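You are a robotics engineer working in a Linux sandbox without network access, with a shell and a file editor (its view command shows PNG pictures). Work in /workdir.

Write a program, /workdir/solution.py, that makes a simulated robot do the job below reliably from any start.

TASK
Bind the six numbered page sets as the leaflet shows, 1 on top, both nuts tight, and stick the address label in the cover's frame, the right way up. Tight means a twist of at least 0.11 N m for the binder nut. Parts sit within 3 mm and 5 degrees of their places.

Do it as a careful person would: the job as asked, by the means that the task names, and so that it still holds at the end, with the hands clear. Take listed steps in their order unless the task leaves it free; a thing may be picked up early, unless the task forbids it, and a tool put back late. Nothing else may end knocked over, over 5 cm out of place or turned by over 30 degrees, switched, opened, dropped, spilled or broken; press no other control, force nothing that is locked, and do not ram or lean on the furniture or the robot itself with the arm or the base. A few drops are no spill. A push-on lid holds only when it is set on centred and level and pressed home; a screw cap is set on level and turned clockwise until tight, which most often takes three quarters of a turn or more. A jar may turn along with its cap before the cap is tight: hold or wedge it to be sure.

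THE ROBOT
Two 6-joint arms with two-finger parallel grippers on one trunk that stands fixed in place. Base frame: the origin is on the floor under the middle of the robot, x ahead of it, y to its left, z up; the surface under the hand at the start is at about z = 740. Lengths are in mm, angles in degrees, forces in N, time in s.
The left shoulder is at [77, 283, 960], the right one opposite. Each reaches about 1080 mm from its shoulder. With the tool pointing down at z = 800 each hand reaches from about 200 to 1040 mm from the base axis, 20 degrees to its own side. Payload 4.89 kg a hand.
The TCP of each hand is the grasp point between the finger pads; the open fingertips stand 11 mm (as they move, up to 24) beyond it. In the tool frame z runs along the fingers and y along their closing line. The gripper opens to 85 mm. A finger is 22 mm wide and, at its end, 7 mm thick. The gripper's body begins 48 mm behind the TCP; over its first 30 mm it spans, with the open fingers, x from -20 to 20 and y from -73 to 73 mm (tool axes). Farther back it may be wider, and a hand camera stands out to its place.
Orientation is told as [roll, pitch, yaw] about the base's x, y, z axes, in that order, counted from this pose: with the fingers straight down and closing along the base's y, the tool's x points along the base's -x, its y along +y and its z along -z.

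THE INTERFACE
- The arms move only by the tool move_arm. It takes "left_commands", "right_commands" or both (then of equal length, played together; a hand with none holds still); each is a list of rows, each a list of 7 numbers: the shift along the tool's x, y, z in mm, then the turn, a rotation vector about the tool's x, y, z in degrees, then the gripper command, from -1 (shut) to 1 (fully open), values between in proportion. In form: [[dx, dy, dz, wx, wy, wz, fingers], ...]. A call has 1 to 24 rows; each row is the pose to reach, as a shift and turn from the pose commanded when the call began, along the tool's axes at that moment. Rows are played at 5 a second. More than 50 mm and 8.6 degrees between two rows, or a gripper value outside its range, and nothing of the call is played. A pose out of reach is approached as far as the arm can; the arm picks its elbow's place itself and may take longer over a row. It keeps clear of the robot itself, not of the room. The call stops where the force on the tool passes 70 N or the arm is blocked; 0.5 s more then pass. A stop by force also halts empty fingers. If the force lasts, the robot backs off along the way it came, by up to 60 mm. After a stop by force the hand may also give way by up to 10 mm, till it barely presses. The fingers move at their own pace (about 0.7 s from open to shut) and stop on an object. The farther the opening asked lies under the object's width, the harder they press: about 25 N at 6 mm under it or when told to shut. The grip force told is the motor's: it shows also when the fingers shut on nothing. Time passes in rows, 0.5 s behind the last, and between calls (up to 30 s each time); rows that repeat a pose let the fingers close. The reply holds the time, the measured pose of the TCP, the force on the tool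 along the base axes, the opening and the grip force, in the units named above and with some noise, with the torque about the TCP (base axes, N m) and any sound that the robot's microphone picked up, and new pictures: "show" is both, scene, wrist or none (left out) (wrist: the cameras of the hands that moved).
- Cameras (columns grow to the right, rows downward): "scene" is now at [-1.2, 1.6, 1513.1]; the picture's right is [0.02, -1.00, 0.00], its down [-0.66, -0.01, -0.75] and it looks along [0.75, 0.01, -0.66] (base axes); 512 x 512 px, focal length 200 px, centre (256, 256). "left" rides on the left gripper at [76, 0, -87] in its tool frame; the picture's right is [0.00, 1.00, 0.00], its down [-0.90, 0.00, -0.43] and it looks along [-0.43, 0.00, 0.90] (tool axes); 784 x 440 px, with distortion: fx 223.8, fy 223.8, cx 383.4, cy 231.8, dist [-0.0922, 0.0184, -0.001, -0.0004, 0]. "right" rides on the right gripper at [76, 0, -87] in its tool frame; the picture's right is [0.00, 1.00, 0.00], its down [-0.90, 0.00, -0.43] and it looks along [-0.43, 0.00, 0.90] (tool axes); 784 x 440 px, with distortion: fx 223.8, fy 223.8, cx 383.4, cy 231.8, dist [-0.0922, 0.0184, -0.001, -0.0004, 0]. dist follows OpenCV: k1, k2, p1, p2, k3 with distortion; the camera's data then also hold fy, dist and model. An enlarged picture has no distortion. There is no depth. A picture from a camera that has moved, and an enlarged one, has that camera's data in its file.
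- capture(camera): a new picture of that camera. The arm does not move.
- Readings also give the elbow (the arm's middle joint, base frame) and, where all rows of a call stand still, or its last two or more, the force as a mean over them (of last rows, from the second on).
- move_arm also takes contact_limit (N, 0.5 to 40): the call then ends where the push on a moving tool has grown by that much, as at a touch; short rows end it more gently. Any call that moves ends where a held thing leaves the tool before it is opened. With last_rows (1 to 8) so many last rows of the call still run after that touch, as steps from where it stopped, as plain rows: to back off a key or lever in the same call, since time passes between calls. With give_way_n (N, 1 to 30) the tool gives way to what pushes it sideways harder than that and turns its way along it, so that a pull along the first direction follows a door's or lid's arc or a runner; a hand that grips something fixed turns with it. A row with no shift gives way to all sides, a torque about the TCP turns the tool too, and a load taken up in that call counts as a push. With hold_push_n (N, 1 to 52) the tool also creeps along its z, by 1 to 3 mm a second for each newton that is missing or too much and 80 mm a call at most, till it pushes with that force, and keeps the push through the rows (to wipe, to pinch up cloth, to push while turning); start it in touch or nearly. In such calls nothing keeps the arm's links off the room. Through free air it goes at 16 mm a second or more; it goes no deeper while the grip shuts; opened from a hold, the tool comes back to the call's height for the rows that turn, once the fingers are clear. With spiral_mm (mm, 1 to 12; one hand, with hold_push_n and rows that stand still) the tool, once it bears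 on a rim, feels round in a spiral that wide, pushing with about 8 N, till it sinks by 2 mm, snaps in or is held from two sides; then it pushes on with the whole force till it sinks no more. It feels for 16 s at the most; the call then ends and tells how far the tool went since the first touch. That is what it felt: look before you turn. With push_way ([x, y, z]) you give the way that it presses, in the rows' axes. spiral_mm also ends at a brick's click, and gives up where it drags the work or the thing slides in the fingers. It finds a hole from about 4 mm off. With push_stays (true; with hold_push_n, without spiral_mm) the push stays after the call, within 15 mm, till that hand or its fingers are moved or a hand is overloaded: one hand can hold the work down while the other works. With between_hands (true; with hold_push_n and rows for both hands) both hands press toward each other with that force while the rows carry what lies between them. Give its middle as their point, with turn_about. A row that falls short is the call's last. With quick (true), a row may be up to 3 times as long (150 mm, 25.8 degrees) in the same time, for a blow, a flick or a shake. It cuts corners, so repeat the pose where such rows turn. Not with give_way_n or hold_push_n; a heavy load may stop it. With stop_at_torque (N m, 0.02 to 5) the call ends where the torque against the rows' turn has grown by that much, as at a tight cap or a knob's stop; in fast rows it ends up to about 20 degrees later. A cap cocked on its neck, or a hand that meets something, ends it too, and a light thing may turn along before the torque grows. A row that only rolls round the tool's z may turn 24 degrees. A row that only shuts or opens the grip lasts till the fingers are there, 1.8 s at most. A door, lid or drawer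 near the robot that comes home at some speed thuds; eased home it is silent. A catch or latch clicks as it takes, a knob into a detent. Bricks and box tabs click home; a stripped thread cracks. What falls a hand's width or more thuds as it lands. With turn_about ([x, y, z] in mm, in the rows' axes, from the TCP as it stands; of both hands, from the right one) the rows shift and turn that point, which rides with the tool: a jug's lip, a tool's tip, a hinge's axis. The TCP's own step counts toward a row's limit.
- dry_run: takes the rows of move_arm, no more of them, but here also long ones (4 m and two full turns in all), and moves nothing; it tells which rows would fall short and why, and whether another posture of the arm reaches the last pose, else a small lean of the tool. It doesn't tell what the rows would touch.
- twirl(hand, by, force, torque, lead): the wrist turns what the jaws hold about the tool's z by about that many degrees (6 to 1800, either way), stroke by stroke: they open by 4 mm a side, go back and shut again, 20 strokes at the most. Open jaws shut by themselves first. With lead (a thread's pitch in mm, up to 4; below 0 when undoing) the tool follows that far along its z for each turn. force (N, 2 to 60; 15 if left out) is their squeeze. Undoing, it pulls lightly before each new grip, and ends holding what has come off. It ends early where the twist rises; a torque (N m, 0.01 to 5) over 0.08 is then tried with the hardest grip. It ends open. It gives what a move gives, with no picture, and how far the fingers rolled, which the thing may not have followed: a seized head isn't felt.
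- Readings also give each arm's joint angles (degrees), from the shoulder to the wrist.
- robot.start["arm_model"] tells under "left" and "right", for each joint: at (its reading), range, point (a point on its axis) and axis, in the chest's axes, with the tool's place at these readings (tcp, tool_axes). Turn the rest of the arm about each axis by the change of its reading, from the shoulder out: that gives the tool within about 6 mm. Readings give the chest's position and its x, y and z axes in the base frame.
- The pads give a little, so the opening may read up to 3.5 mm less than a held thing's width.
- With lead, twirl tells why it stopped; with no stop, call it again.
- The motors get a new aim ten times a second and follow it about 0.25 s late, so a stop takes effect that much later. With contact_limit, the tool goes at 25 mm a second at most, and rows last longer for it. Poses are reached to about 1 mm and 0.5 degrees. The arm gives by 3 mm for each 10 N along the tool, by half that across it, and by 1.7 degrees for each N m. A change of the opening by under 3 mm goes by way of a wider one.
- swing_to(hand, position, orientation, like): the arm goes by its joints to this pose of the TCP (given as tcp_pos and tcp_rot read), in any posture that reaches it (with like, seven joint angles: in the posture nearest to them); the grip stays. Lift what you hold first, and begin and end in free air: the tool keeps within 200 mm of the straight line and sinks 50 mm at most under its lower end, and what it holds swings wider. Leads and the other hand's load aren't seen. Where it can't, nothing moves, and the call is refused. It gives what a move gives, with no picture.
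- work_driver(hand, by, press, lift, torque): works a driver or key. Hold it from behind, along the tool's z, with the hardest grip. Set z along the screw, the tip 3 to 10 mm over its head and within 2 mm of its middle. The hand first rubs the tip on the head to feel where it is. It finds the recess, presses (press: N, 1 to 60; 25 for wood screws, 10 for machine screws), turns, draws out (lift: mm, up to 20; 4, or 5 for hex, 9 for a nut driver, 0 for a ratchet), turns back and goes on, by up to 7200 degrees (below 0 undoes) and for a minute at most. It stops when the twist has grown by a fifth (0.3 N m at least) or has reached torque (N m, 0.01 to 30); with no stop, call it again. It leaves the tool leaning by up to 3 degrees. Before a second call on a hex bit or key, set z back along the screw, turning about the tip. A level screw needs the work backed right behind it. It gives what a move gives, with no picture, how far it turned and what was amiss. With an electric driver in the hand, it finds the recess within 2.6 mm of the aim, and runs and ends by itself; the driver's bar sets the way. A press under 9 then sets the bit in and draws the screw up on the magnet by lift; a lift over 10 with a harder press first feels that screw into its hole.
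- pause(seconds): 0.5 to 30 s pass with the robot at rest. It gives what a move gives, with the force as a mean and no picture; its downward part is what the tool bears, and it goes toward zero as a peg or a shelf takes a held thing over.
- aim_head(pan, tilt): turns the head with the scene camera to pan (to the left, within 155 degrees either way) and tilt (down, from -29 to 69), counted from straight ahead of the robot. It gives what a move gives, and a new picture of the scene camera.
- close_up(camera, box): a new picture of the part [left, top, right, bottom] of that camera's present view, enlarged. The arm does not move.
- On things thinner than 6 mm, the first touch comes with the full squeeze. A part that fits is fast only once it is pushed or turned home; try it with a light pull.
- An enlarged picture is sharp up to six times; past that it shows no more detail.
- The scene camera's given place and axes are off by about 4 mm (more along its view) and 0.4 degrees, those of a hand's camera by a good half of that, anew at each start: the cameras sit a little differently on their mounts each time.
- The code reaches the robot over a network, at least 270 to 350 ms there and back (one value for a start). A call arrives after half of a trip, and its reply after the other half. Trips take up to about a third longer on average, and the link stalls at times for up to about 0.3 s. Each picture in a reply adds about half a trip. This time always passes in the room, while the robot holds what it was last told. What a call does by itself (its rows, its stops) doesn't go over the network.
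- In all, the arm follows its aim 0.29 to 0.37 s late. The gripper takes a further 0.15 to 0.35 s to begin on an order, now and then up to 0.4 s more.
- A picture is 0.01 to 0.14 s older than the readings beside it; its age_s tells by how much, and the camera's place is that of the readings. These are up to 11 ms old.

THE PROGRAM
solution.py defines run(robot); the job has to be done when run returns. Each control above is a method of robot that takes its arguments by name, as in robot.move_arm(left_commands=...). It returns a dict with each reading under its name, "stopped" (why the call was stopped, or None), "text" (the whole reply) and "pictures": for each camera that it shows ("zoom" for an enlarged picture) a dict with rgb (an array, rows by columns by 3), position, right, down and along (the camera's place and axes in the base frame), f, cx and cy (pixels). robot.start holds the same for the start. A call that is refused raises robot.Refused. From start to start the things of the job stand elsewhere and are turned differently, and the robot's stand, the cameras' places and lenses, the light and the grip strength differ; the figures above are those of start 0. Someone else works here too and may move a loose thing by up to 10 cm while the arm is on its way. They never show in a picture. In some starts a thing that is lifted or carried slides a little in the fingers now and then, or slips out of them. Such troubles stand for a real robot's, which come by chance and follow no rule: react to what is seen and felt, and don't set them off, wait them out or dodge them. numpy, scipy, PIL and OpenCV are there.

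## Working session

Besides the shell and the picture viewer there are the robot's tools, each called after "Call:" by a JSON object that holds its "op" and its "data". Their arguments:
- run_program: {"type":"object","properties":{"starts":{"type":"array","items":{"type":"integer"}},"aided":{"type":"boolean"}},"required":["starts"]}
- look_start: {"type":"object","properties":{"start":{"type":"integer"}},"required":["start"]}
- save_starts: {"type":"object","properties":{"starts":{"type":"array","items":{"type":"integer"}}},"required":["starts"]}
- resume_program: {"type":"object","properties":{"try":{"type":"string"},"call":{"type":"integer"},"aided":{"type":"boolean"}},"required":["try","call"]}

Start 0 reads:
time: 0.0
left_tcp_pos: [618.3, 353.8, 1124.8]
left_tcp_rot: [0.0, 0.0, 0.0]
left_contact_force: [0.8, 0.2, -0.3]
left_ft_torque: [-0.03, 0.0, -0.01]
left_width: 85.2
left_finger_force: 0.1
left_joint angles: [-7.1, 7.3, 0.0, 84.8, 92.1, 90.0, -7.1]
left_elbow: [114.7, 420.5, 1380.3]
right_tcp_pos: [631.5, -130.1, 1038.0]
right_tcp_rot: [0.0, 0.0, 0.0]
right_contact_force: [0.2, -0.2, -0.6]
right_ft_torque: [0.0, -0.02, -0.01]
right_width: 85.3
right_finger_force: 0.1
right_joint angles: [14.8, 19.7, 0.0, 82.1, 101.8, 90.0, 14.9]
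right_elbow: [195.6, -378.1, 1360.3]
chest position: [-0.0, -0.0, 960.1]
chest axes: [[1.0, -0.0004, 0.0], [0.0004, 1.0, 0.0], [0.0, 0.0, 1.0]]
head pan, tilt: [1.1, 41.6]
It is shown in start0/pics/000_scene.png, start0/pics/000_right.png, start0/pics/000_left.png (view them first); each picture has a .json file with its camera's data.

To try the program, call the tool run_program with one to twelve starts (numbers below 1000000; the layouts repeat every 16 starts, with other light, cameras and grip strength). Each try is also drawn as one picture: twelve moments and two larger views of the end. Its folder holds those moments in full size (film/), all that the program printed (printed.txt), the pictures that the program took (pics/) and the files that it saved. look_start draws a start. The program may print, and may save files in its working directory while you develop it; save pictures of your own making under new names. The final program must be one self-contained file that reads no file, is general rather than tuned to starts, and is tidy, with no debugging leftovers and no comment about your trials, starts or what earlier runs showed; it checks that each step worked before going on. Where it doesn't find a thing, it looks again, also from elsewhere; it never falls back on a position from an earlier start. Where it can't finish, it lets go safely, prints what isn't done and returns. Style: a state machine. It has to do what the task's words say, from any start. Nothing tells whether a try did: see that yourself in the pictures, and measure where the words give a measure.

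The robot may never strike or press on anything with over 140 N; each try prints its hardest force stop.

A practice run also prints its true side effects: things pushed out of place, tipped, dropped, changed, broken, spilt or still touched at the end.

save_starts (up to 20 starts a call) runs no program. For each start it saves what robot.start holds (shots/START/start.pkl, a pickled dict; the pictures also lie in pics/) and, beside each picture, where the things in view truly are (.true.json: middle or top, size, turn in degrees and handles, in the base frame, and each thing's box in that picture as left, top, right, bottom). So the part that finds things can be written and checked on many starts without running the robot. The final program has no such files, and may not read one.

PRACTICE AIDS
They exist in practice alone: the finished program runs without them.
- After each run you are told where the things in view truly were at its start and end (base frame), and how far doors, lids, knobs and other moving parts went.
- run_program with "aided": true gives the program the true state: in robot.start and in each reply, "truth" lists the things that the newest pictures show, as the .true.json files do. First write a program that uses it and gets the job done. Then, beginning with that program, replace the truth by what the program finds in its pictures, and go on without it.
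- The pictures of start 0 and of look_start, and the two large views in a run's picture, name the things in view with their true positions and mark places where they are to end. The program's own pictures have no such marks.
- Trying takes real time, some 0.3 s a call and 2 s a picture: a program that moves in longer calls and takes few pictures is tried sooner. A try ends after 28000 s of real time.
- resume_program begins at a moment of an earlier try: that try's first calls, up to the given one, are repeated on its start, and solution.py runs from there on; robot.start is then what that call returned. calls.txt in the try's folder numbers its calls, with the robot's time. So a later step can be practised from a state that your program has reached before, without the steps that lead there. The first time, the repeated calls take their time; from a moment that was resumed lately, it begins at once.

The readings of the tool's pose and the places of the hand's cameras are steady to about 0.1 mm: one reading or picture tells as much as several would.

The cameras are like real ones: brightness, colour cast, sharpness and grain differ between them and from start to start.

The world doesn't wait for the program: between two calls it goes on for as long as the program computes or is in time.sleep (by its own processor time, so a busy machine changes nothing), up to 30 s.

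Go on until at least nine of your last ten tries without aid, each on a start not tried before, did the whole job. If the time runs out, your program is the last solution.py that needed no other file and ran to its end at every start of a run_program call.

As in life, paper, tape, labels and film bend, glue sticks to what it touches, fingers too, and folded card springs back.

```bash
cd /workdir && ls -laR . | head -50 && nproc && free -g && python3 -c "import cv2, numpy, scipy; print(cv2.__version__, numpy.__version__, scipy.__version__)"
```

```text
.:
total 16
drwxr-xr-x  4 agent agent 4096 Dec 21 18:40 .
drwxr-xr-x 22 root  root  4096 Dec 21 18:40 ..
drwxr-xr-x  2 agent agent 4096 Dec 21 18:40 pics
drwxr-xr-x  3 agent agent 4096 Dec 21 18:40 start0

./pics:
total 8
drwxr-xr-x 2 agent agent 4096 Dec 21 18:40 .
drwxr-xr-x 4 agent agent 4096 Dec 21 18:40 ..

./start0:
total 12
drwxr-xr-x 3 agent agent 4096 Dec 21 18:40 .
drwxr-xr-x 4 agent agent 4096 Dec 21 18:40 ..
drwxr-xr-x 2 agent agent 4096 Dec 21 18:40 pics

./start0/pics:
total 1112
drwxr-xr-x 2 agent agent   4096 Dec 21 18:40 .
drwxr-xr-x 3 agent agent   4096 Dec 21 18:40 ..
-rw-r--r-- 1 agent agent    274 Jan  1  1970 000_left.json
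-rw-r--r-- 1 agent agent 396171 Jan  1  1970 000_left.png
-rw-r--r-- 1 agent agent    273 Jan  1  1970 000_right.json
-rw-r--r-- 1 agent agent 396517 Jan  1  1970 000_right.png
-rw-r--r-- 1 agent agent    191 Jan  1  1970 000_scene.json
-rw-r--r-- 1 agent agent 322082 Jan  1  1970 000_scene.png
2
               total        used        free      shared  buff/cache   available
Mem:               3           0           3           0           0           3
Swap:              0           0           0
4.12.0 2.3.5 1.16.1
```

View /workdir/start0/pics/000_scene.png

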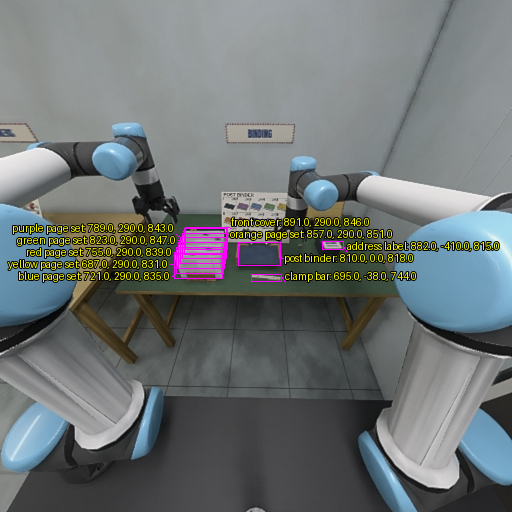

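View /workdir/start0/pics/000_right.png

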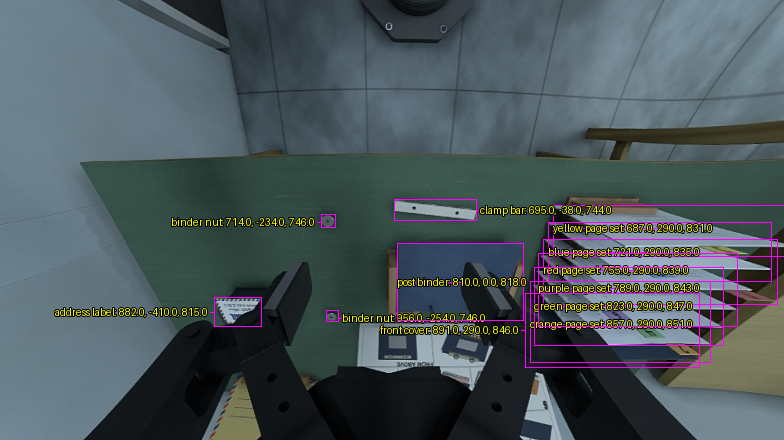

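View /workdir/start0/pics/000_left.png

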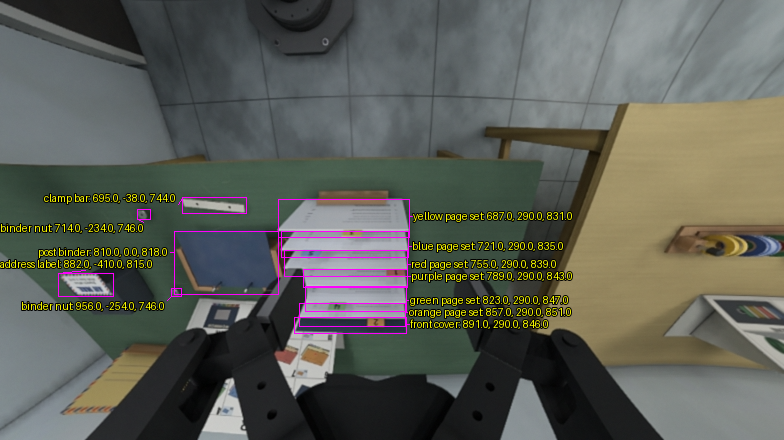

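Call:
{"op": "save_starts", "data": {"starts": [0,1,2,3,4,5,6,7,8,9,10,11,12,13,14,15]}}

```text
shots/0: start.pkl, pics/000_scene.true.json, pics/000_right.true.json, pics/000_left.true.json
shots/1: start.pkl, pics/000_scene.true.json, pics/000_right.true.json, pics/000_left.true.json
shots/2: start.pkl, pics/000_scene.true.json, pics/000_right.true.json, pics/000_left.true.json
shots/3: start.pkl, pics/000_scene.true.json, pics/000_right.true.json, pics/000_left.true.json
shots/4: start.pkl, pics/000_scene.true.json, pics/000_right.true.json, pics/000_left.true.json
shots/5: start.pkl, pics/000_scene.true.json, pics/000_right.true.json, pics/000_left.true.json
shots/6: start.pkl, pics/000_scene.true.json, pics/000_right.true.json, pics/000_left.true.json
shots/7: start.pkl, pics/000_scene.true.json, pics/000_right.true.json, pics/000_left.true.json
shots/8: start.pkl, pics/000_scene.true.json, pics/000_right.true.json, pics/000_left.true.json
shots/9: start.pkl, pics/000_scene.true.json, pics/000_right.true.json, pics/000_left.true.json
shots/10: start.pkl, pics/000_scene.true.json, pics/000_right.true.json, pics/000_left.true.json
shots/11: start.pkl, pics/000_scene.true.json, pics/000_right.true.json, pics/000_left.true.json
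shots/12: start.pkl, pics/000_scene.true.json, pics/000_right.true.json, pics/000_left.true.json
shots/13: start.pkl, pics/000_scene.true.json, pics/000_right.true.json, pics/000_left.true.json
shots/14: start.pkl, pics/000_scene.true.json, pics/000_right.true.json, pics/000_left.true.json
shots/15: start.pkl, pics/000_scene.true.json, pics/000_right.true.json, pics/000_left.true.json
```

```bash
cd /workdir && cat start0/pics/*.json; ls -R shots | head -40
```

```text
{"position": [542.0, 353.7, 1212.3], "right": [0.0004, 1.0, -0.0001], "down": [0.9025, -0.0003, 0.4308], "along": [0.4308, -0.0003, -0.9025], "f": 223.8, "cx": 383.4, "cy": 231.8, "fy": 223.8, "dist": [-0.0922, 0.0184, -0.001, -0.0004, 0], "model": "radial", "age_s": 0.014}{"position": [556.1, -129.4, 1125.1], "right": [0.0004, 1.0, 0.0007], "down": [0.9027, -0.0006, 0.4303], "along": [0.4303, 0.0004, -0.9027], "f": 223.8, "cx": 383.4, "cy": 231.8, "fy": 223.8, "dist": [-0.0922, 0.0184, -0.001, -0.0004, 0], "model": "radial", "age_s": 0.028}{"position": [-1.2, 1.6, 1513.1], "right": [0.0184, -0.9998, 0.0], "down": [-0.6639, -0.0122, -0.7478], "along": [0.7476, 0.0137, -0.664], "f": 199.6, "cx": 256.0, "cy": 256.0, "age_s": 0.03}shots:
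0
1
10
11
12
13
14
15
2
3
4
5
6
7
8
9

shots/0:
pics
start.pkl

shots/0/pics:
000_left.json
000_left.png
000_left.true.json
000_right.json
000_right.png
000_right.true.json
000_scene.json
000_scene.png
000_scene.true.json

shots/1:
pics
start.pkl

shots/1/pics:
000_left.json
000_left.png
```

```bash
cd /workdir && cat shots/0/pics/000_scene.true.json; echo; cat shots/0/pics/000_right.true.json; echo; python3 -c "
import pickle
d=pickle.load(open('shots/0/start.pkl','rb'))
for k,v in d.items():
    if k=='pictures':
        for c,p in v.items(): print(c,{a:(b if a!='rgb' else b.shape) for a,b in p.items()})
    else: print(k,':',v)
"
```

```text
{"time_s": 0.0, "things": [{"name": "red page set", "centre": [755.0, 290.0, 839.0], "size": [210.0, 166.0, 2.0], "yaw": -90.0, "tilt": 92, "foot_top_z": [756.0, 922.0], "box": [178, 242, 224, 268]}, {"name": "orange page set", "centre": [857.0, 290.0, 851.0], "size": [210.0, 166.0, 2.0], "yaw": -90.0, "tilt": 92, "foot_top_z": [768.0, 934.0], "box": [184, 228, 226, 254]}, {"name": "yellow page set", "centre": [687.0, 290.0, 831.0], "size": [210.0, 166.0, 2.0], "yaw": -90.0, "tilt": 92, "foot_top_z": [748.0, 914.0], "box": [174, 253, 222, 278]}, {"name": "green page set", "centre": [823.0, 290.0, 847.0], "size": [210.0, 166.0, 2.0], "yaw": -90.0, "tilt": 92, "foot_top_z": [764.0, 930.0], "box": [182, 233, 226, 258]}, {"name": "blue page set", "centre": [721.0, 290.0, 835.0], "size": [210.0, 166.0, 2.0], "yaw": -90.0, "tilt": 92, "foot_top_z": [752.0, 918.0], "box": [176, 247, 223, 273]}, {"name": "purple page set", "centre": [789.0, 290.0, 843.0], "size": [210.0, 166.0, 2.0], "yaw": -90.0, "tilt": 92, "foot_top_z": [760.0, 926.0], "box": [180, 237, 225, 263]}, {"name": "front cover", "centre": [891.0, 290.0, 846.0], "size": [214.0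, 148.0, 2.0], "yaw": -90.0, "tilt": 92, "foot_top_z": [772.0, 920.0], "box": [185, 227, 227, 249]}, {"name": "address label", "centre": [882.0, -410.0, 815.0], "size": [100.0, 68.0, 0.0], "yaw": -88.0, "tilt": 0, "foot_top_z": [815.0, 816.0], "box": [322, 241, 343, 249]}, {"name": "clamp bar", "centre": [695.0, -38.0, 744.0], "size": [150.0, 18.0, 9.0], "yaw": -96.0, "tilt": 0, "foot_top_z": [740.0, 749.0], "box": [251, 274, 281, 281]}, {"name": "binder nut", "centre": [956.0, -254.0, 746.0], "size": [24.0, 24.0, 13.0], "yaw": -116.0, "tilt": 0, "foot_top_z": [740.0, 753.0]}, {"name": "binder nut", "centre": [714.0, -234.0, 746.0], "size": [24.0, 24.0, 13.0], "yaw": 123.0, "tilt": 0, "foot_top_z": [740.0, 753.0]}, {"name": "post binder", "centre": [810.0, 0.0, 818.0], "size": [214.0, 152.0, 36.0], "yaw": -90.0, "tilt": 0, "foot_top_z": [800.0, 836.0], "box": [238, 242, 280, 265]}]}
{"time_s": 0.0, "things": [{"name": "red page set", "centre": [755.0, 290.0, 839.0], "size": [210.0, 166.0, 2.0], "yaw": -90.0, "tilt": 92, "foot_top_z": [756.0, 922.0], "box": [543, 239, 777, 304]}, {"name": "orange page set", "centre": [857.0, 290.0, 851.0], "size": [210.0, 166.0, 2.0], "yaw": -90.0, "tilt": 92, "foot_top_z": [768.0, 934.0], "box": [530, 281, 710, 362]}, {"name": "yellow page set", "centre": [687.0, 290.0, 831.0], "size": [210.0, 166.0, 2.0], "yaw": -90.0, "tilt": 92, "foot_top_z": [748.0, 914.0], "box": [553, 205, 793, 256]}, {"name": "green page set", "centre": [823.0, 290.0, 847.0], "size": [210.0, 166.0, 2.0], "yaw": -90.0, "tilt": 92, "foot_top_z": [764.0, 930.0], "box": [534, 267, 723, 345]}, {"name": "blue page set", "centre": [721.0, 290.0, 835.0], "size": [210.0, 166.0, 2.0], "yaw": -90.0, "tilt": 92, "foot_top_z": [752.0, 918.0], "box": [548, 222, 771, 281]}, {"name":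 "purple page set", "centre": [789.0, 290.0, 843.0], "size": [210.0, 166.0, 2.0], "yaw": -90.0, "tilt": 92, "foot_top_z": [760.0, 926.0], "box": [538, 253, 737, 326]}, {"name": "front cover", "centre": [891.0, 290.0, 846.0], "size": [214.0, 148.0, 2.0], "yaw": -90.0, "tilt": 92, "foot_top_z": [772.0, 920.0], "box": [525, 293, 699, 367]}, {"name": "address label", "centre": [882.0, -410.0, 815.0], "size": [100.0, 68.0, 0.0], "yaw": -88.0, "tilt": 0, "foot_top_z": [815.0, 816.0], "box": [214, 297, 261, 326]}, {"name": "clamp bar", "centre": [695.0, -38.0, 744.0], "size": [150.0, 18.0, 9.0], "yaw": -96.0, "tilt": 0, "foot_top_z": [740.0, 749.0], "box": [394, 199, 476, 220]}, {"name": "binder nut", "centre": [956.0, -254.0, 746.0], "size": [24.0, 24.0, 13.0], "yaw": -116.0, "tilt": 0, "foot_top_z": [740.0, 753.0], "box": [326, 310, 338, 321]}, {"name": "binder nut", "centre": [714.0, -234.0, 746.0], "size": [24.0, 24.0, 13.0], "yaw": 123.0, "tilt": 0, "foot_top_z": [740.0, 753.0], "box": [321, 214, 335, 227]}, {"name": "post binder", "centre": [810.0, 0.0, 818.0], "size": [214.0, 152.0, 36.0], "yaw": -90.0, "tilt": 0, "foot_top_z": [800.0, 836.0], "box": [397, 243, 523, 320]}]}
stopped : None
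text : time: 0.0
left_tcp_pos: [618.3, 353.8, 1124.8]
left_tcp_rot: [0.0, 0.0, 0.0]
left_contact_force: [0.8, 0.2, -0.3]
left_ft_torque: [-0.03, 0.0, -0.01]
left_width: 85.2
left_finger_force: 0.1
left_joint angles: [-7.1, 7.3, 0.0, 84.8, 92.1, 90.0, -7.1]
left_elbow: [114.7, 420.5, 1380.3]
right_tcp_pos: [631.5, -130.1, 1038.0]
right_tcp_rot: [0.0, 0.0, 0.0]
right_contact_force: [0.2, -0.2, -0.6]
right_ft_torque: [0.0, -0.02, -0.01]
right_width: 85.3
right_finger_force: 0.1
right_joint angles: [14.8, 19.7, 0.0, 82.1, 101.8, 90.0, 14.9]
right_elbow: [195.6, -378.1, 1360.3]
chest position: [-0.0, -0.0, 960.1]
chest axes: [[1.0, -0.0004, 0.0], [0.0004, 1.0, 0.0], [0.0, 0.0, 1.0]]
head pan, tilt: [1.1, 41.6]
time : 0.0
left_tcp_pos : [618.3, 353.8, 1124.8]
left_tcp_rot : [0.0, 0.0, 0.0]
left_contact_force : [0.8, 0.2, -0.3]
left_ft_torque : [-0.03, 0.0, -0.01]
left_width : 85.2
left_finger_force : 0.1
left_joint angles : [-7.1, 7.3, 0.0, 84.8, 92.1, 90.0, -7.1]
left_elbow : [114.7, 420.5, 1380.3]
right_tcp_pos : [631.5, -130.1, 1038.0]
right_tcp_rot : [0.0, 0.0, 0.0]
right_contact_force : [0.2, -0.2, -0.6]
right_ft_torque : [0.0, -0.02, -0.01]
right_width : 85.3
right_finger_force : 0.1
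right_joint angles : [14.8, 19.7, 0.0, 82.1, 101.8, 90.0, 14.9]
right_elbow : [195.6, -378.1, 1360.3]
chest position : [-0.0, -0.0, 960.1]
chest axes : [[1.0, -0.0004, 0.0], [0.0004, 1.0, 0.0], [0.0, 0.0, 1.0]]
head pan, tilt : [1.1, 41.6]
scene {'position': array([-1.2000e+00,  1.6000e+00,  1.5131e+03]), 'right': array([ 0.0184, -0.9998,  0.    ]), 'down': array([-0.6639, -0.0122, -0.7478]), 'along': array([ 0.7476,  0.0137, -0.664 ]), 'f': 199.6, 'cx': 256.0, 'cy': 256.0, 'age_s': 0.03, 'rgb': (512, 512, 3)}
right {'position': array([ 556.1, -129.4, 1125.1]), 'right': array([4.e-04, 1.e+00, 7.e-04]), 'down': array([ 9.027e-01, -6.000e-04,  4.303e-01]), 'along': array([ 4.303e-01,  4.000e-04, -9.027e-01]), 'f': 223.8, 'cx': 383.4, 'cy': 231.8, 'fy': 223.8, 'dist': array([-0.0922,  0.0184, -0.001 , -0.0004,  0.    ]), 'model': 'radial', 'age_s': 0.028, 'rgb': (440, 784, 3)}
left {'position': array([ 542. ,  353.7, 1212.3]), 'right': array([ 4.e-04,  1.e+00, -1.e-04]), 'down': array([ 9.025e-01, -3.000e-04,  4.308e-01]), 'along': array([ 4.308e-01, -3.000e-04, -9.025e-01]), 'f': 223.8, 'cx': 383.4, 'cy': 231.8, 'fy': 223.8, 'dist': array([-0.0922,  0.0184, -0.001 , -0.0004,  0.    ]), 'model': 'radial', 'age_s': 0.014, 'rgb': (440, 784, 3)}
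arm_model : {'left': {'at': [-7.06, 7.32, 0.0, 84.82, 92.15, 89.98, -7.07], 'range': [[-170.0, 170.0], [-95.0, 112.0], [0.0, 0.0], [2.0, 164.0], [-66.0, 273.0], [-170.0, 170.0], [-175.0, 175.0]], 'point': [[60.0, 420.0, 0.0], [77.0, 283.0, 0.0], [77.0, 283.0, 0.0], [114.6, 419.7, 421.5], [503.3, 467.8, 406.9], [519.0, 341.8, 406.9], [618.2, 354.1, 306.9]], 'axis': [[0.0, 0.0, -1.0], [-0.1229, 0.9924, 0.0], [0.0, 0.0, 0.0], [-0.1229, 0.9924, 0.0], [0.1229, -0.9924, 0.0], [0.9924, 0.1229, 0.0001], [-0.0002, 0.0003, 1.0]], 'slides': [False, False, False, False, False, False, False], 'tcp': [618.2, 354.0, 164.9], 'tool_axes': [[-1.0, 0.0002, -0.0002], [0.0002, 1.0, -0.0003], [0.0002, -0.0003, -1.0]]}, 'right': {'at': [14.84, 19.68, 0.0, 82.12, 101.78, 89.97, 14.85], 'range': [[-170.0, 170.0], [-95.0, 112.0], [0.0, 0.0], [2.0, 164.0], [-66.0, 273.0], [-170.0, 170.0], [-175.0, 175.0]], 'point': [[60.0, -420.0, 0.0], [24.7, -286.6, 0.0], [24.7, -286.6, 0.0], [196.6, -376.6, 400.2], [567.5, -278.3, 320.1], [535.0, -155.6, 320.1], [631.6, -129.9, 220.0]], 'axis': [[0.0, 0.0, 1.0], [-0.2561, 0.9667, 0.0], [0.0, 0.0, 0.0], [-0.2561, 0.9667, 0.0], [0.2561, -0.9667, 0.0], [-0.9667, -0.2561, 0.0002], [-0.0003, 0.0005, -1.0]], 'slides': [False, False, False, False, False, False, False], 'tcp': [631.6, -129.8, 78.0], 'tool_axes': [[-1.0, 0.0003, 0.0003], [0.0003, 1.0, 0.0005], [-0.0003, 0.0005, -1.0]]}}
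```

```bash
cd /workdir && python3 -c "
import json,glob,pickle
for s in range(16):
    T={}
    for c in ['scene','left','right']:
        j=json.load(open(f'shots/{s}/pics/000_{c}.true.json'))
        L=j if isinstance(j,list) else j.get('things',j)
        for t in L:
            T[json.dumps({k:v for k,v in t.items() if k!='box'})]=1
    d=pickle.load(open(f'shots/{s}/start.pkl','rb'))
    print('==',s,d['left_tcp_pos'],d['right_tcp_pos'],d['chest position'],d['head pan, tilt'])
    for k in sorted(T): print('  ',k)
" | head -120
```

```text
== 0 [618.3, 353.8, 1124.8] [631.5, -130.1, 1038.0] [-0.0, -0.0, 960.1] [1.1, 41.6]
   {"name": "address label", "centre": [882.0, -410.0, 815.0], "size": [100.0, 68.0, 0.0], "yaw": -88.0, "tilt": 0, "foot_top_z": [815.0, 816.0]}
   {"name": "binder nut", "centre": [714.0, -234.0, 746.0], "size": [24.0, 24.0, 13.0], "yaw": 123.0, "tilt": 0, "foot_top_z": [740.0, 753.0]}
   {"name": "binder nut", "centre": [956.0, -254.0, 746.0], "size": [24.0, 24.0, 13.0], "yaw": -116.0, "tilt": 0, "foot_top_z": [740.0, 753.0]}
   {"name": "blue page set", "centre": [721.0, 290.0, 835.0], "size": [210.0, 166.0, 2.0], "yaw": -90.0, "tilt": 92, "foot_top_z": [752.0, 918.0]}
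   {"name": "clamp bar", "centre": [695.0, -38.0, 744.0], "size": [150.0, 18.0, 9.0], "yaw": -96.0, "tilt": 0, "foot_top_z": [740.0, 749.0]}
   {"name": "front cover", "centre": [891.0, 290.0, 846.0], "size": [214.0, 148.0, 2.0], "yaw": -90.0, "tilt": 92, "foot_top_z": [772.0, 920.0]}
   {"name": "green page set", "centre": [823.0, 290.0, 847.0], "size": [210.0, 166.0, 2.0], "yaw": -90.0, "tilt": 92, "foot_top_z": [764.0, 930.0]}
   {"name": "orange page set", "centre": [857.0, 290.0, 851.0], "size": [210.0, 166.0, 2.0], "yaw": -90.0, "tilt": 92, "foot_top_z": [768.0, 934.0]}
   {"name": "post binder", "centre": [810.0, 0.0, 818.0], "size": [214.0, 152.0, 36.0], "yaw": -90.0, "tilt": 0, "foot_top_z": [800.0, 836.0]}
   {"name": "purple page set", "centre": [789.0, 290.0, 843.0], "size": [210.0, 166.0, 2.0], "yaw": -90.0, "tilt": 92, "foot_top_z": [760.0, 926.0]}
   {"name": "red page set", "centre": [755.0, 290.0, 839.0], "size": [210.0, 166.0, 2.0], "yaw": -90.0, "tilt": 92, "foot_top_z": [756.0, 922.0]}
   {"name": "yellow page set", "centre": [687.0, 290.0, 831.0], "size": [210.0, 166.0, 2.0], "yaw": -90.0, "tilt": 92, "foot_top_z": [748.0, 914.0]}
== 1 [587.3, 390.6, 1077.9] [549.6, -111.8, 1106.6] [-0.0, 0.1, 960.1] [3.8, 49.2]
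   {"name": "address label", "centre": [835.0, -320.0, 815.0], "size": [100.0, 68.0, 0.0], "yaw": -69.0, "tilt": 0, "foot_top_z": [815.0, 816.0]}
   {"name": "binder nut", "centre": [740.0, -15.0, 746.0], "size": [24.0, 24.0, 13.0], "yaw": -126.0, "tilt": 0, "foot_top_z": [740.0, 753.0]}
   {"name": "binder nut", "centre": [751.0, -170.0, 746.0], "size": [24.0, 24.0, 13.0], "yaw": -49.0, "tilt": 0, "foot_top_z": [740.0, 753.0]}
   {"name": "blue page set", "centre": [771.0, 390.0, 835.0], "size": [210.0, 166.0, 2.0], "yaw": -90.0, "tilt": 92, "foot_top_z": [752.0, 918.0]}
   {"name": "clamp bar", "centre": [1001.0, 58.0, 744.0], "size": [150.0, 18.0, 9.0], "yaw": 109.0, "tilt": 0, "foot_top_z": [740.0, 749.0]}
   {"name": "front cover", "centre": [941.0, 390.0, 846.0], "size": [214.0, 148.0, 2.0], "yaw": -90.0, "tilt": 92, "foot_top_z": [772.0, 920.0]}
   {"name": "green page set", "centre": [873.0, 390.0, 847.0], "size": [210.0, 166.0, 2.0], "yaw": -90.0, "tilt": 92, "foot_top_z": [764.0, 930.0]}
   {"name": "orange page set", "centre": [907.0, 390.0, 851.0], "size": [210.0, 166.0, 2.0], "yaw": -90.0, "tilt": 92, "foot_top_z": [768.0, 934.0]}
   {"name": "purple page set", "centre": [839.0, 390.0, 843.0], "size": [210.0, 166.0, 2.0], "yaw": -90.0, "tilt": 92, "foot_top_z": [760.0, 926.0]}
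   {"name": "red page set", "centre": [805.0, 390.0, 839.0], "size": [210.0, 166.0, 2.0], "yaw": -90.0, "tilt": 92, "foot_top_z": [756.0, 922.0]}
   {"name": "yellow page set", "centre": [737.0, 390.0, 831.0], "size": [210.0, 166.0, 2.0], "yaw": -90.0, "tilt": 92, "foot_top_z": [748.0, 914.0]}
== 2 [594.3, 481.2, 1101.1] [545.1, -130.2, 1081.6] [0.0, -0.0, 959.9] [2.7, 35.4]
   {"name": "address label", "centre": [855.0, -332.0, 815.0], "size": [100.0, 68.0, 0.0], "yaw": -94.0, "tilt": 0, "foot_top_z": [815.0, 816.0]}
   {"name": "binder nut", "centre": [792.0, -148.0, 746.0], "size": [24.0, 24.0, 13.0], "yaw": 69.0, "tilt": 0, "foot_top_z": [740.0, 753.0]}
   {"name": "binder nut", "centre": [933.0, -111.0, 746.0], "size": [24.0, 24.0, 13.0], "yaw": -97.0, "tilt": 0, "foot_top_z": [740.0, 753.0]}
   {"name": "blue page set", "centre": [721.0, 340.0, 835.0], "size": [210.0, 166.0, 2.0], "yaw": -90.0, "tilt": 92, "foot_top_z": [752.0, 918.0]}
   {"name": "clamp bar", "centre": [688.0, 8.0, 744.0], "size": [150.0, 18.0, 9.0], "yaw": -98.0, "tilt": 0, "foot_top_z": [740.0, 749.0]}
   {"name": "front cover", "centre": [891.0, 340.0, 846.0], "size": [214.0, 148.0, 2.0], "yaw": -90.0, "tilt": 92, "foot_top_z": [772.0, 920.0]}
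   {"name": "green page set", "centre": [823.0, 340.0, 847.0], "size": [210.0, 166.0, 2.0], "yaw": -90.0, "tilt": 92, "foot_top_z": [764.0, 930.0]}
   {"name": "orange page set", "centre": [857.0, 340.0, 851.0], "size": [210.0, 166.0, 2.0], "yaw": -90.0, "tilt": 92, "foot_top_z": [768.0, 934.0]}
   {"name": "post binder", "centre": [810.0, 50.0, 818.0], "size": [214.0, 152.0, 36.0], "yaw": -90.0, "tilt": 0, "foot_top_z": [800.0, 836.0]}
   {"name": "purple page set", "centre": [789.0, 340.0, 843.0], "size": [210.0, 166.0, 2.0], "yaw": -90.0, "tilt": 92, "foot_top_z": [760.0, 926.0]}
   {"name": "red page set", "centre": [755.0, 340.0, 839.0], "size": [210.0, 166.0, 2.0], "yaw": -90.0, "tilt": 92, "foot_top_z": [756.0, 922.0]}
   {"name": "yellow page set", "centre": [687.0, 340.0, 831.0], "size": [210.0, 166.0, 2.0], "yaw": -90.0, "tilt": 92, "foot_top_z": [748.0, 914.0]}
== 3 [374.1, 651.8, 1040.0] [589.4, -185.9, 1132.3] [0.0, 0.0, 960.3] [3.6, 38.3]
   {"name": "address label", "centre": [869.0, -389.0, 815.0], "size": [100.0, 68.0, 0.0], "yaw": -84.0, "tilt": 0, "foot_top_z": [815.0, 816.0]}
   {"name": "binder nut", "centre": [721.0, -178.0, 746.0], "size": [24.0, 24.0, 13.0], "yaw": 172.0, "tilt": 0, "foot_top_z": [740.0, 753.0]}
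   {"name": "binder nut", "centre": [788.0, -243.0, 746.0], "size": [24.0, 24.0, 13.0], "yaw": 129.0, "tilt": 0, "foot_top_z": [740.0, 753.0]}
   {"name": "blue page set", "centre": [721.0, 290.0, 835.0], "size": [210.0, 166.0, 2.0], "yaw": -90.0, "tilt": 92, "foot_top_z": [752.0, 918.0]}
   {"name": "clamp bar", "centre": [921.0, -261.0, 744.0], "size": [150.0, 18.0, 9.0], "yaw": -22.0, "tilt": 0, "foot_top_z": [740.0, 749.0]}
   {"name": "front cover", "centre": [891.0, 290.0, 846.0], "size": [214.0, 148.0, 2.0], "yaw": -90.0, "tilt": 92, "foot_top_z": [772.0, 920.0]}
   {"name": "green page set", "centre": [823.0, 290.0, 847.0], "size": [210.0, 166.0, 2.0], "yaw": -90.0, "tilt": 92, "foot_top_z": [764.0, 930.0]}
   {"name": "orange page set", "centre": [857.0, 290.0, 851.0], "size": [210.0, 166.0, 2.0], "yaw": -90.0, "tilt": 92, "foot_top_z": [768.0, 934.0]}
   {"name": "post binder", "centre": [810.0, 0.0, 818.0], "size": [214.0, 152.0, 36.0], "yaw": -90.0, "tilt": 0, "foot_top_z": [800.0, 836.0]}
   {"name": "purple page set", "centre": [789.0, 290.0, 843.0], "size": [210.0, 166.0, 2.0], "yaw": -90.0, "tilt": 92, "foot_top_z": [760.0, 926.0]}
   {"name": "red page set", "centre": [755.0, 290.0, 839.0], "size": [210.0, 166.0, 2.0], "yaw": -90.0, "tilt": 92, "foot_top_z": [756.0, 922.0]}
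   {"name": "yellow page set", "centre": [687.0, 290.0, 831.0], "size": [210.0, 166.0, 2.0], "yaw": -90.0, "tilt": 92, "foot_top_z": [748.0, 914.0]}
== 4 [538.6, 373.2, 1052.9] [583.0, -225.2, 1072.4] [-0.0, -0.0, 960.0] [0.6, 37.9]
   {"name": "address label", "centre": [872.0, -302.0, 815.0], "size": [100.0, 68.0, 0.0], "yaw": -59.0, "tilt": 0, "foot_top_z": [815.0, 816.0]}
   {"name": "binder nut", "centre": [678.0, -109.0, 746.0], "size": [24.0, 24.0, 13.0], "yaw": 84.0, "tilt": 0, "foot_top_z": [740.0, 753.0]}
   {"name": "binder nut", "centre": [679.0, -270.0, 746.0], "size": [24.0, 24.0, 13.0], "yaw": 58.0, "tilt": 0, "foot_top_z": [740.0, 753.0]}
   {"name": "blue page set", "centre": [721.0, 290.0, 835.0], "size": [210.0, 166.0, 2.0], "yaw": -90.0, "tilt": 92, "foot_top_z": [752.0, 918.0]}
   {"name": "clamp bar", "centre": [772.0, -367.0, 744.0], "size": [150.0, 18.0, 9.0], "yaw": -105.0, "tilt": 0, "foot_top_z": [740.0, 749.0]}
   {"name": "front cover", "centre": [891.0, 290.0, 846.0], "size": [214.0, 148.0, 2.0], "yaw": -90.0, "tilt": 92, "foot_top_z": [772.0, 920.0]}
   {"name": "green page set", "centre": [823.0, 290.0, 847.0], "size": [210.0, 166.0, 2.0], "yaw": -90.0, "tilt": 92, "foot_top_z": [764.0, 930.0]}
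   {"name": "label feeder", "centre": [914.0, -277.0, 777.0], "size": [120.0, 118.0, 75.0], "yaw": -59.0, "tilt": 0, "foot_top_z": [740.0, 815.0]}
   {"name": "orange page set", "centre": [857.0, 290.0, 851.0], "size": [210.0, 166.0, 2.0], "yaw": -90.0, "tilt": 92, "foot_top_z": [768.0, 934.0]}
   {"name": "post binder", "centre": [810.0, 0.0, 818.0], "size": [214.0, 152.0, 36.0], "yaw": -90.0, "tilt": 0, "foot_top_z": [800.0, 836.0]}
   {"name": "purple page set", "centre": [789.0, 290.0, 843.0], "size": [210.0, 166.0, 2.0], "yaw": -90.0, "tilt": 92, "foot_top_z": [760.0, 926.0]}
   {"name": "red page set", "centre": [755.0, 290.0, 839.0], "size": [210.0, 166.0, 2.0], "yaw": -90.0, "tilt": 92, "foot_top_z": [756.0, 922.0]}
   {"name": "yellow page set", "centre": [687.0, 290.0, 831.0], "size": [210.0, 166.0, 2.0], "yaw": -90.0, "tilt": 92, "foot_top_z": [748.0, 914.0]}
== 5 [544.5, 378.9, 1068.6] [545.4, -129.2, 1101.2] [0.1, 0.2, 959.9] [-3.0, 46.7]
   {"name": "address label", "centre": [889.0, -350.0, 815.0], "size": [100.0, 68.0, 0.0], "yaw": -112.0, "tilt": 0, "foot_top_z": [815.0, 816.0]}
   {"name": "binder nut", "centre": [653.0, -236.0, 746.0], "size": [24.0, 24.0, 13.0], "yaw": 125.0, "tilt": 0, "foot_top_z": [740.0, 753.0]}
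   {"name": "binder nut", "centre": [714.0, -103.0, 746.0], "size": [24.0, 24.0, 13.0], "yaw": -109.0, "tilt": 0, "foot_top_z": [740.0, 753.0]}
   {"name": "blue page set", "centre": [721.0, 290.0, 835.0], "size": [210.0, 166.0, 2.0], "yaw": -90.0, "tilt": 92, "foot_top_z": [752.0, 918.0]}
   {"name": "clamp bar", "centre": [840.0, -222.0, 744.0], "size": [150.0, 18.0, 9.0], "yaw": -5.0, "tilt": 0, "foot_top_z": [740.0, 749.0]}
   {"name": "front cover", "centre": [891.0, 290.0, 846.0], "size": [214.0, 148.0, 2.0], "yaw": -90.0, "tilt": 92, "foot_top_z": [772.0, 920.0]}
   {"name": "green page set", "centre": [823.0, 290.0, 847.0], "size": [210.0, 166.0, 2.0], "yaw": -90.0, "tilt": 92, "foot_top_z": [764.0, 930.0]}
   {"name": "orange page set", "centre": [857.0, 290.0, 851.0], "size": [210.0, 166.0, 2.0], "yaw": -90.0, "tilt": 92, "foot_top_z": [768.0, 934.0]}
   {"name": "post binder", "centre": [810.0, 0.0, 818.0], "size": [214.0, 152.0, 36.0], "yaw": -90.0, "tilt": 0, "foot_top_z": [800.0, 836.0]}
   {"name": "purple page set", "centre": [789.0, 290.0, 843.0], "size": [210.0, 166.0, 2.0], "yaw": -90.0, "tilt": 92, "foot_top_z": [760.0, 926.0]}
   {"name": "red page set", "centre": [755.0, 290.0, 839.0], "size": [210.0, 166.0, 2.0], "yaw": -90.0, "tilt": 92, "foot_top_z": [756.0, 922.0]}
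   {"name": "yellow page set", "centre": [687.0, 290.0, 831.0], "size": [210.0, 166.0, 2.0], "yaw": -90.0, "tilt": 92, "foot_top_z": [748.0, 914.0]}
== 6 [603.9, 422.0, 1040.6] [631.8, -198.5, 1091.9] [0.2, 0.1, 960.1] [5.6, 47.9]
   {"name": "address label", "centre": [810.0, -345.0, 815.0], "size": [100.0, 68.0, 0.0], "yaw": -94.0, "tilt": 0, "foot_top_z": [815.0, 816.0]}
   {"name": "binder nut", "centre": [826.0, -108.0, 746.0], "size": [24.0, 24.0, 13.0], "yaw": -107.0, "tilt": 0, "foot_top_z": [740.0, 753.0]}
   {"name": "binder nut", "centre": [849.0, -242.0, 746.0], "size": [24.0, 24.0, 13.0], "yaw": -44.0, "tilt": 0, "foot_top_z": [740.0, 753.0]}
   {"name": "blue page set", "centre": [721.0, 340.0, 835.0], "size": [210.0, 166.0, 2.0], "yaw": -90.0, "tilt": 92, "foot_top_z": [752.0, 918.0]}
   {"name": "clamp bar", "centre": [864.0, -174.0, 744.0], "size": [150.0, 18.0, 9.0], "yaw": 7.0, "tilt": 0, "foot_top_z": [740.0, 749.0]}
   {"name": "front cover", "centre": [891.0, 340.0, 846.0], "size": [214.0, 148.0, 2.0], "yaw": -90.0, "tilt": 92, "foot_top_z": [772.0, 920.0]}
   {"name": "green page set", "centre": [823.0, 340.0, 847.0], "size": [210.0, 166.0, 2.0], "yaw": -90.0, "tilt": 92, "foot_top_z": [764.0, 930.0]}
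   {"name": "label feeder", "centre": [858.0, -349.0, 777.0], "size": [120.0, 118.0, 75.0], "yaw": -94.0, "tilt": 0, "foot_top_z": [740.0, 815.0]}
   {"name": "orange page set", "centre": [857.0, 340.0, 851.0], "size": [210.0, 166.0, 2.0], "yaw": -90.0, "tilt": 92, "foot_top_z": [768.0, 934.0]}
   {"name": "post binder", "centre": [810.0, 50.0, 818.0], "size": [214.0, 152.0, 36.0], "yaw": -90.0, "tilt": 0, "foot_top_z": [800.0, 836.0]}
   {"name": "purple page set", "centre": [789.0, 340.0, 843.0], "size": [210.0, 166.0, 2.0], "yaw": -90.0, "tilt": 92, "foot_top_z": [760.0, 926.0]}
   {"name": "red page set", "centre": [755.0, 340.0, 839.0], "size": [210.0, 166.0, 2.0], "yaw": -90.0, "tilt": 92, "foot_top_z": [756.0, 922.0]}
   {"name": "yellow page set", "centre": [687.0, 340.0, 831.0], "size": [210.0, 166.0, 2.0], "yaw": -90.0, "tilt": 92, "foot_top_z": [748.0, 914.0]}
== 7 [527.6, 444.9, 1066.6] [559.7, -27.6, 1060.6] [-0.1, -0.1, 960.0] [2.7, 42.7]
   {"name": "address label", "centre": [771.0, -290.0, 815.0], "size": [100.0, 68.0, 0.0], "yaw": -98.0, "tilt": 0, "foot_top_z": [815.0, 816.0]}
   {"name": "binder nut", "centre": [726.0, -78.0, 746.0], "size": [24.0, 24.0, 13.0], "yaw": -35.0, "tilt": 0, "foot_top_z": [740.0, 753.0]}
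   {"name": "binder nut", "centre": [778.0, -123.0, 746.0], "size": [24.0, 24.0, 13.0], "yaw": 94.0, "tilt": 0, "foot_top_z": [740.0, 753.0]}
   {"name": "blue page set", "centre": [721.0, 340.0, 835.0], "size": [210.0, 166.0, 2.0], "yaw": -90.0, "tilt": 92, "foot_top_z": [752.0, 918.0]}
   {"name": "clamp bar", "centre": [705.0, 33.0, 744.0], "size": [150.0, 18.0, 9.0], "yaw": 58.0, "tilt": 0, "foot_top_z": [740.0, 749.0]}
   {"name": "front cover", "centre": [891.0, 340.0, 846.0], "size": [214.0, 148.0, 2.0], "yaw": -90.0, "tilt": 92, "foot_top_z": [772.0, 920.0]}
   {"name": "green page set", "centre": [823.0, 340.0, 847.0], "size": [210.0, 166.0, 2.0], "yaw": -90.0, "tilt": 92, "foot_top_z": [764.0, 930.0]}
   {"name": "orange page set", "centre": [857.0, 340.0, 851.0], "size": [210.0, 166.0, 2.0], "yaw": -90.0, "tilt": 92, "foot_top_z": [768.0, 934.0]}
   {"name": "post binder", "centre": [810.0, 50.0, 818.0], "size": [214.0, 152.0, 36.0], "yaw": -90.0, "tilt": 0, "foot_top_z": [800.0, 836.0]}
   {"name": "purple page set", "centre": [789.0, 340.0, 843.0], "size": [210.0, 166.0, 2.0], "yaw": -90.0, "tilt": 92, "foot_top_z": [760.0, 926.0]}
   {"name": "red page set", "centre": [755.0, 340.0, 839.0], "size": [210.0, 166.0, 2.0], "yaw": -90.0, "tilt": 92, "foot_top_z": [756.0, 922.0]}
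   {"name": "yellow page set", "centre": [687.0, 340.0, 831.0], "size": [210.0, 166.0, 2.0], "yaw": -90.0, "tilt": 92, "foot_top_z": [748.0, 914.0]}
== 8 [605.0, 430.7, 1126.4] [547.2, -121.1, 1120.7] [0.3, -0.1, 959.8] [10.1, 45.3]
   {"name": "address label", "centre": [851.0, -256.0, 815.0], "size": [100.0, 68.0, 0.0], "yaw": -104.0, "tilt": 0, "foot_top_z": [815.0, 816.0]}
   {"name": "binder nut", "centre": [722.0, -109.0, 746.0], "size": [24.0, 24.0, 13.0], "yaw": 58.0, "tilt": 0, "foot_top_z": [740.0, 753.0]}
   {"name": "binder nut", "centre": [889.0, -136.0, 746.0], "size": [24.0, 24.0, 13.0], "yaw": -102.0, "tilt": 0, "foot_top_z": [740.0, 753.0]}
   {"name": "blue page set", "centre": [721.0, 340.0, 835.0], "size": [210.0, 166.0, 2.0], "yaw": -90.0, "tilt": 92, "foot_top_z": [752.0, 918.0]}
   {"name": "clamp bar", "centre": [683.0, -249.0, 744.0], "size": [150.0, 18.0, 9.0], "yaw": -51.0, "tilt": 0, "foot_top_z": [740.0, 749.0]}
   {"name": "front cover", "centre": [891.0, 340.0, 846.0], "size": [214.0, 148.0, 2.0], "yaw": -90.0, "tilt": 92, "foot_top_z": [772.0, 920.0]}
   {"name": "green page set", "centre": [823.0, 340.0, 847.0], "size": [210.0, 166.0, 2.0], "yaw": -90.0, "tilt": 92, "foot_top_z": [764.0, 930.0]}
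   {"name": "orange page set", "centre": [857.0, 340.0, 851.0], "size": [210.0, 166.0, 2.0], "yaw": -90.0, "tilt": 92, "foot_top_z": [768.0, 934.0]}
   {"name": "post binder", "centre": [810.0, 50.0, 818.0], "size": [214.0, 152.0, 36.0], "yaw": -90.0, "tilt": 0, "foot_top_z": [800.0, 836.0]}
   {"name": "purple page set", "centre": [789.0, 340.0, 843.0], "size": [210.0, 166.0, 2.0], "yaw": -90.0, "tilt": 92, "foot_top_z": [760.0, 926.0]}
   {"name": "red page set", "centre": [755.0, 340.0, 839.0], "size": [210.0, 166.0, 2.0], "yaw": -90.0, "tilt": 92, "foot_top_z": [756.0, 922.0]}
   {"name": "yellow page set", "centre": [687.0, 340.0, 831.0], "size": [210.0, 166.0, 2.0], "yaw": -90.0, "tilt": 92, "foot_top_z": [748.0, 914.0]}
== 9 [555.8, 351.4, 1122.2] [580.2, -134.8, 1085.0] [0.2, -0.2, 960.1] [-3.0, 36.0]
   {"name": "address label", "centre": [874.0, -375.0, 815.0], "size": [100.0, 68.0, 0.0], "yaw": -105.0, "tilt": 0, "foot_top_z": [815.0, 816.0]}Exception ignored on flushing sys.stdout:
BrokenPipeError: [Errno 32] Broken pipe
```

```bash
cd /workdir && python3 -c "
import json,glob,pickle
for s in range(16):
    T={}
    for c in ['scene','left','right']:
        j=json.load(open(f'shots/{s}/pics/000_{c}.true.json'))
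        for t in j['things']:
            T[(t['name'],tuple(t['centre']))]=t
    out=[]
    for (n,c),t in sorted(T.items()):
        if 'page' in n and 'yellow' not in n: continue
        if 'cover' in n: continue
        out.append('%s(%d,%d,%d)'%(n.split()[-1] if 'page' not in n else 'rack',c[0],c[1],t['yaw']))
    print(s,' '.join(out))
"
python3 -c "
from PIL import Image
W=Image.new('RGB',(4*500,4*250))
for s in range(16):
    im=Image.open(f'/workdir/shots/{s}/pics/000_scene.png').crop((130,165,380,290+15)).resize((500,280),Image.LANCZOS)
    W.paste(im,((s%4)*500,(s//4)*250))
W.save('/workdir/pics/all_scene.png')
"
```

```text
0 label(882,-410,-88) nut(714,-234,123) nut(956,-254,-116) bar(695,-38,-96) binder(810,0,-90) rack(687,290,-90)
1 label(835,-320,-69) nut(740,-15,-126) nut(751,-170,-49) bar(1001,58,109) rack(737,390,-90)
2 label(855,-332,-94) nut(792,-148,69) nut(933,-111,-97) bar(688,8,-98) binder(810,50,-90) rack(687,340,-90)
3 label(869,-389,-84) nut(721,-178,172) nut(788,-243,129) bar(921,-261,-22) binder(810,0,-90) rack(687,290,-90)
4 label(872,-302,-59) nut(678,-109,84) nut(679,-270,58) bar(772,-367,-105) feeder(914,-277,-59) binder(810,0,-90) rack(687,290,-90)
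5 label(889,-350,-112) nut(653,-236,125) nut(714,-103,-109) bar(840,-222,-5) binder(810,0,-90) rack(687,290,-90)
6 label(810,-345,-94) nut(826,-108,-107) nut(849,-242,-44) bar(864,-174,7) feeder(858,-349,-94) binder(810,50,-90) rack(687,340,-90)
7 label(771,-290,-98) nut(726,-78,-35) nut(778,-123,94) bar(705,33,58) binder(810,50,-90) rack(687,340,-90)
8 label(851,-256,-104) nut(722,-109,58) nut(889,-136,-102) bar(683,-249,-51) binder(810,50,-90) rack(687,340,-90)
9 label(874,-375,-105) nut(752,-391,-8) nut(816,-231,-80) bar(712,-232,72) binder(810,0,-90) rack(687,290,-90)
10 label(743,-595,-75) nut(765,-377,75) nut(843,-450,-95) bar(931,-78,104) binder(810,-200,-90) rack(687,90,-90)
11 label(751,-423,-68) nut(722,-148,-34) nut(788,-271,89) bar(940,-258,-20) binder(860,-50,-90) rack(737,240,-90)
12 label(876,-253,-89) nut(715,-287,124) nut(832,-223,29) bar(752,-115,1) binder(810,50,-90) rack(687,340,-90)
13 label(786,-387,-98) nut(846,-174,-74) nut(850,-261,-40) bar(656,-106,-123) binder(810,0,-90) rack(687,290,-90)
14 label(724,-498,-78) nut(702,-345,89) nut(807,-263,-93) bar(945,-340,67) binder(860,-100,-90) rack(737,190,-90)
15 label(847,-417,-75) nut(771,-440,-177) nut(771,-378,120) bar(707,-574,-107) binder(810,-100,-90) rack(687,190,-90)
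```

View /workdir/pics/all_scene.png

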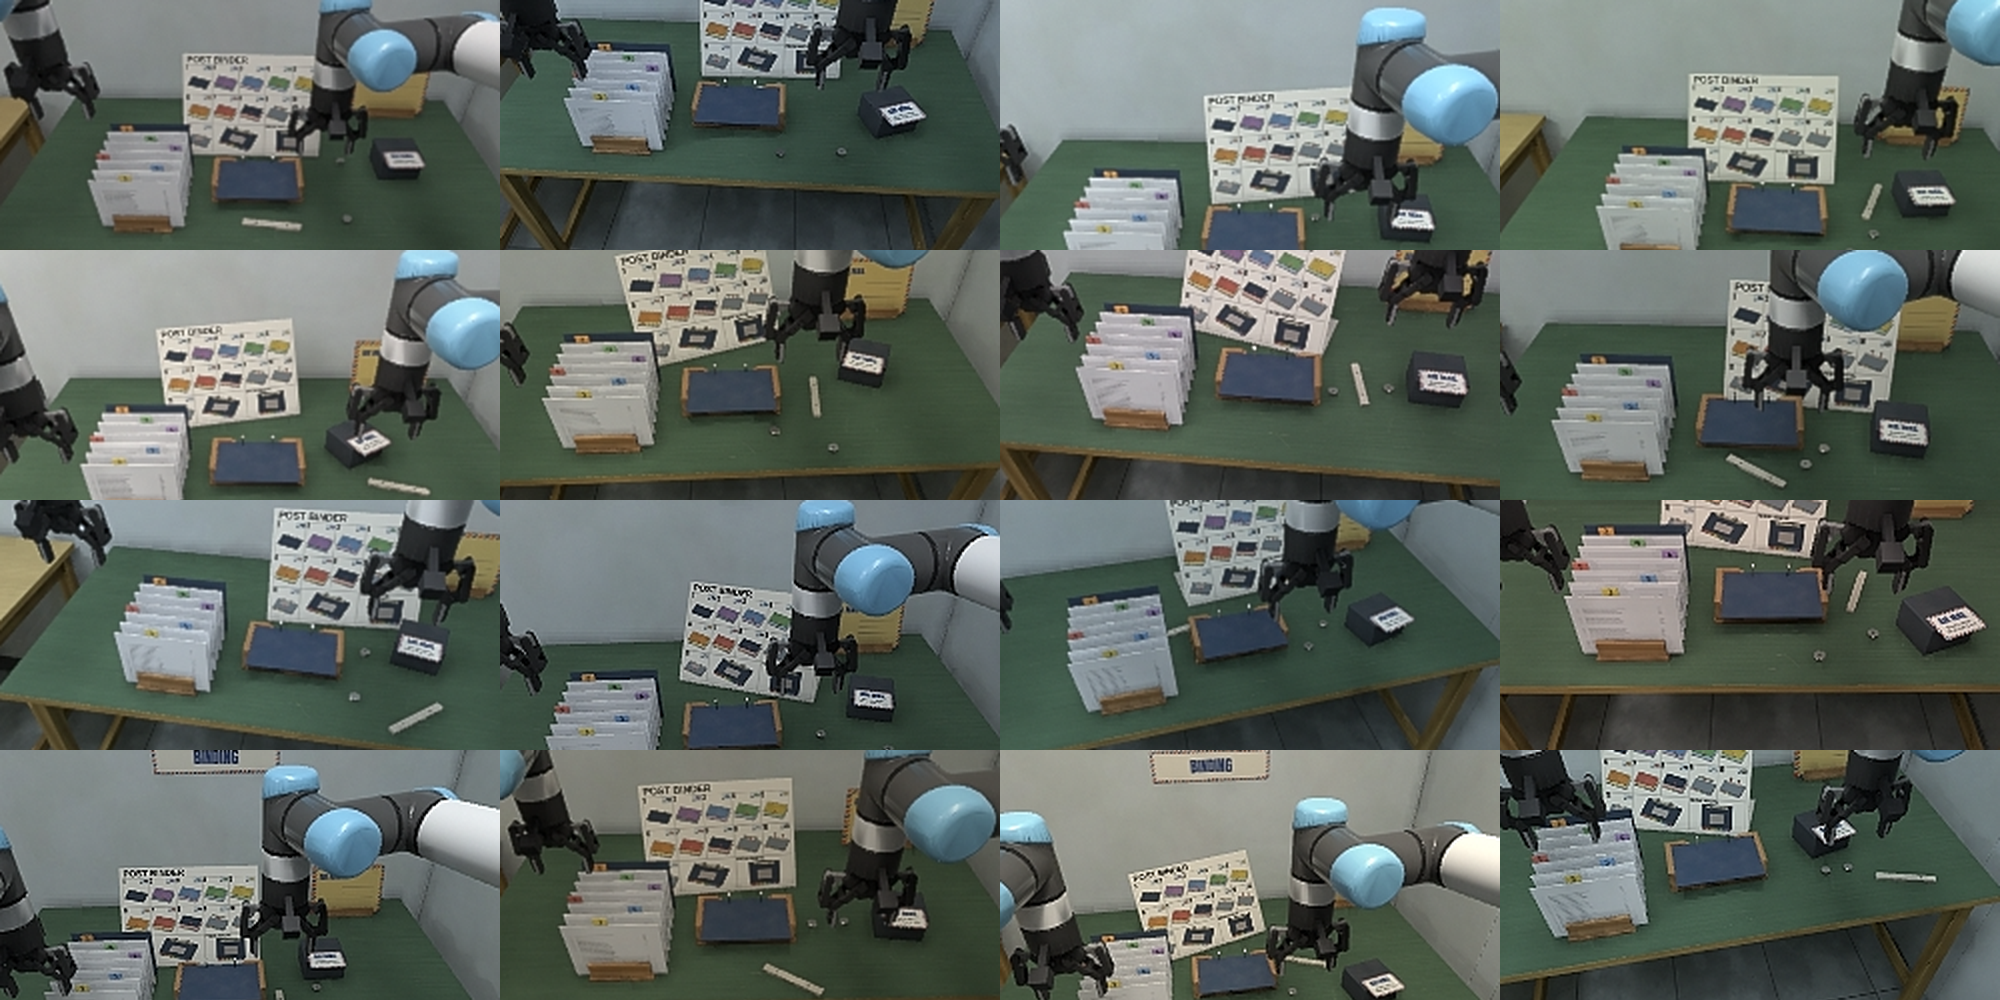

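```bash
cd /workdir && cat > solution.py <<'EOF'
import numpy as np
def run(robot):
    r=robot.close_up(camera='scene',box=[218,196,304,260])
    print(r['text'])
    print({k:v for k,v in r['pictures']['zoom'].items() if k!='rgb'}, r['pictures']['zoom']['rgb'].shape)
    r=robot.close_up(camera='scene',box=[165,225,240,300])
    r=robot.close_up(camera='scene',box=[230,235,305,300])
    r=robot.close_up(camera='scene',box=[300,195,375,290])
    print([a for a in dir(robot) if not a.startswith('_')])
EOF
```

```text
(no output)
```

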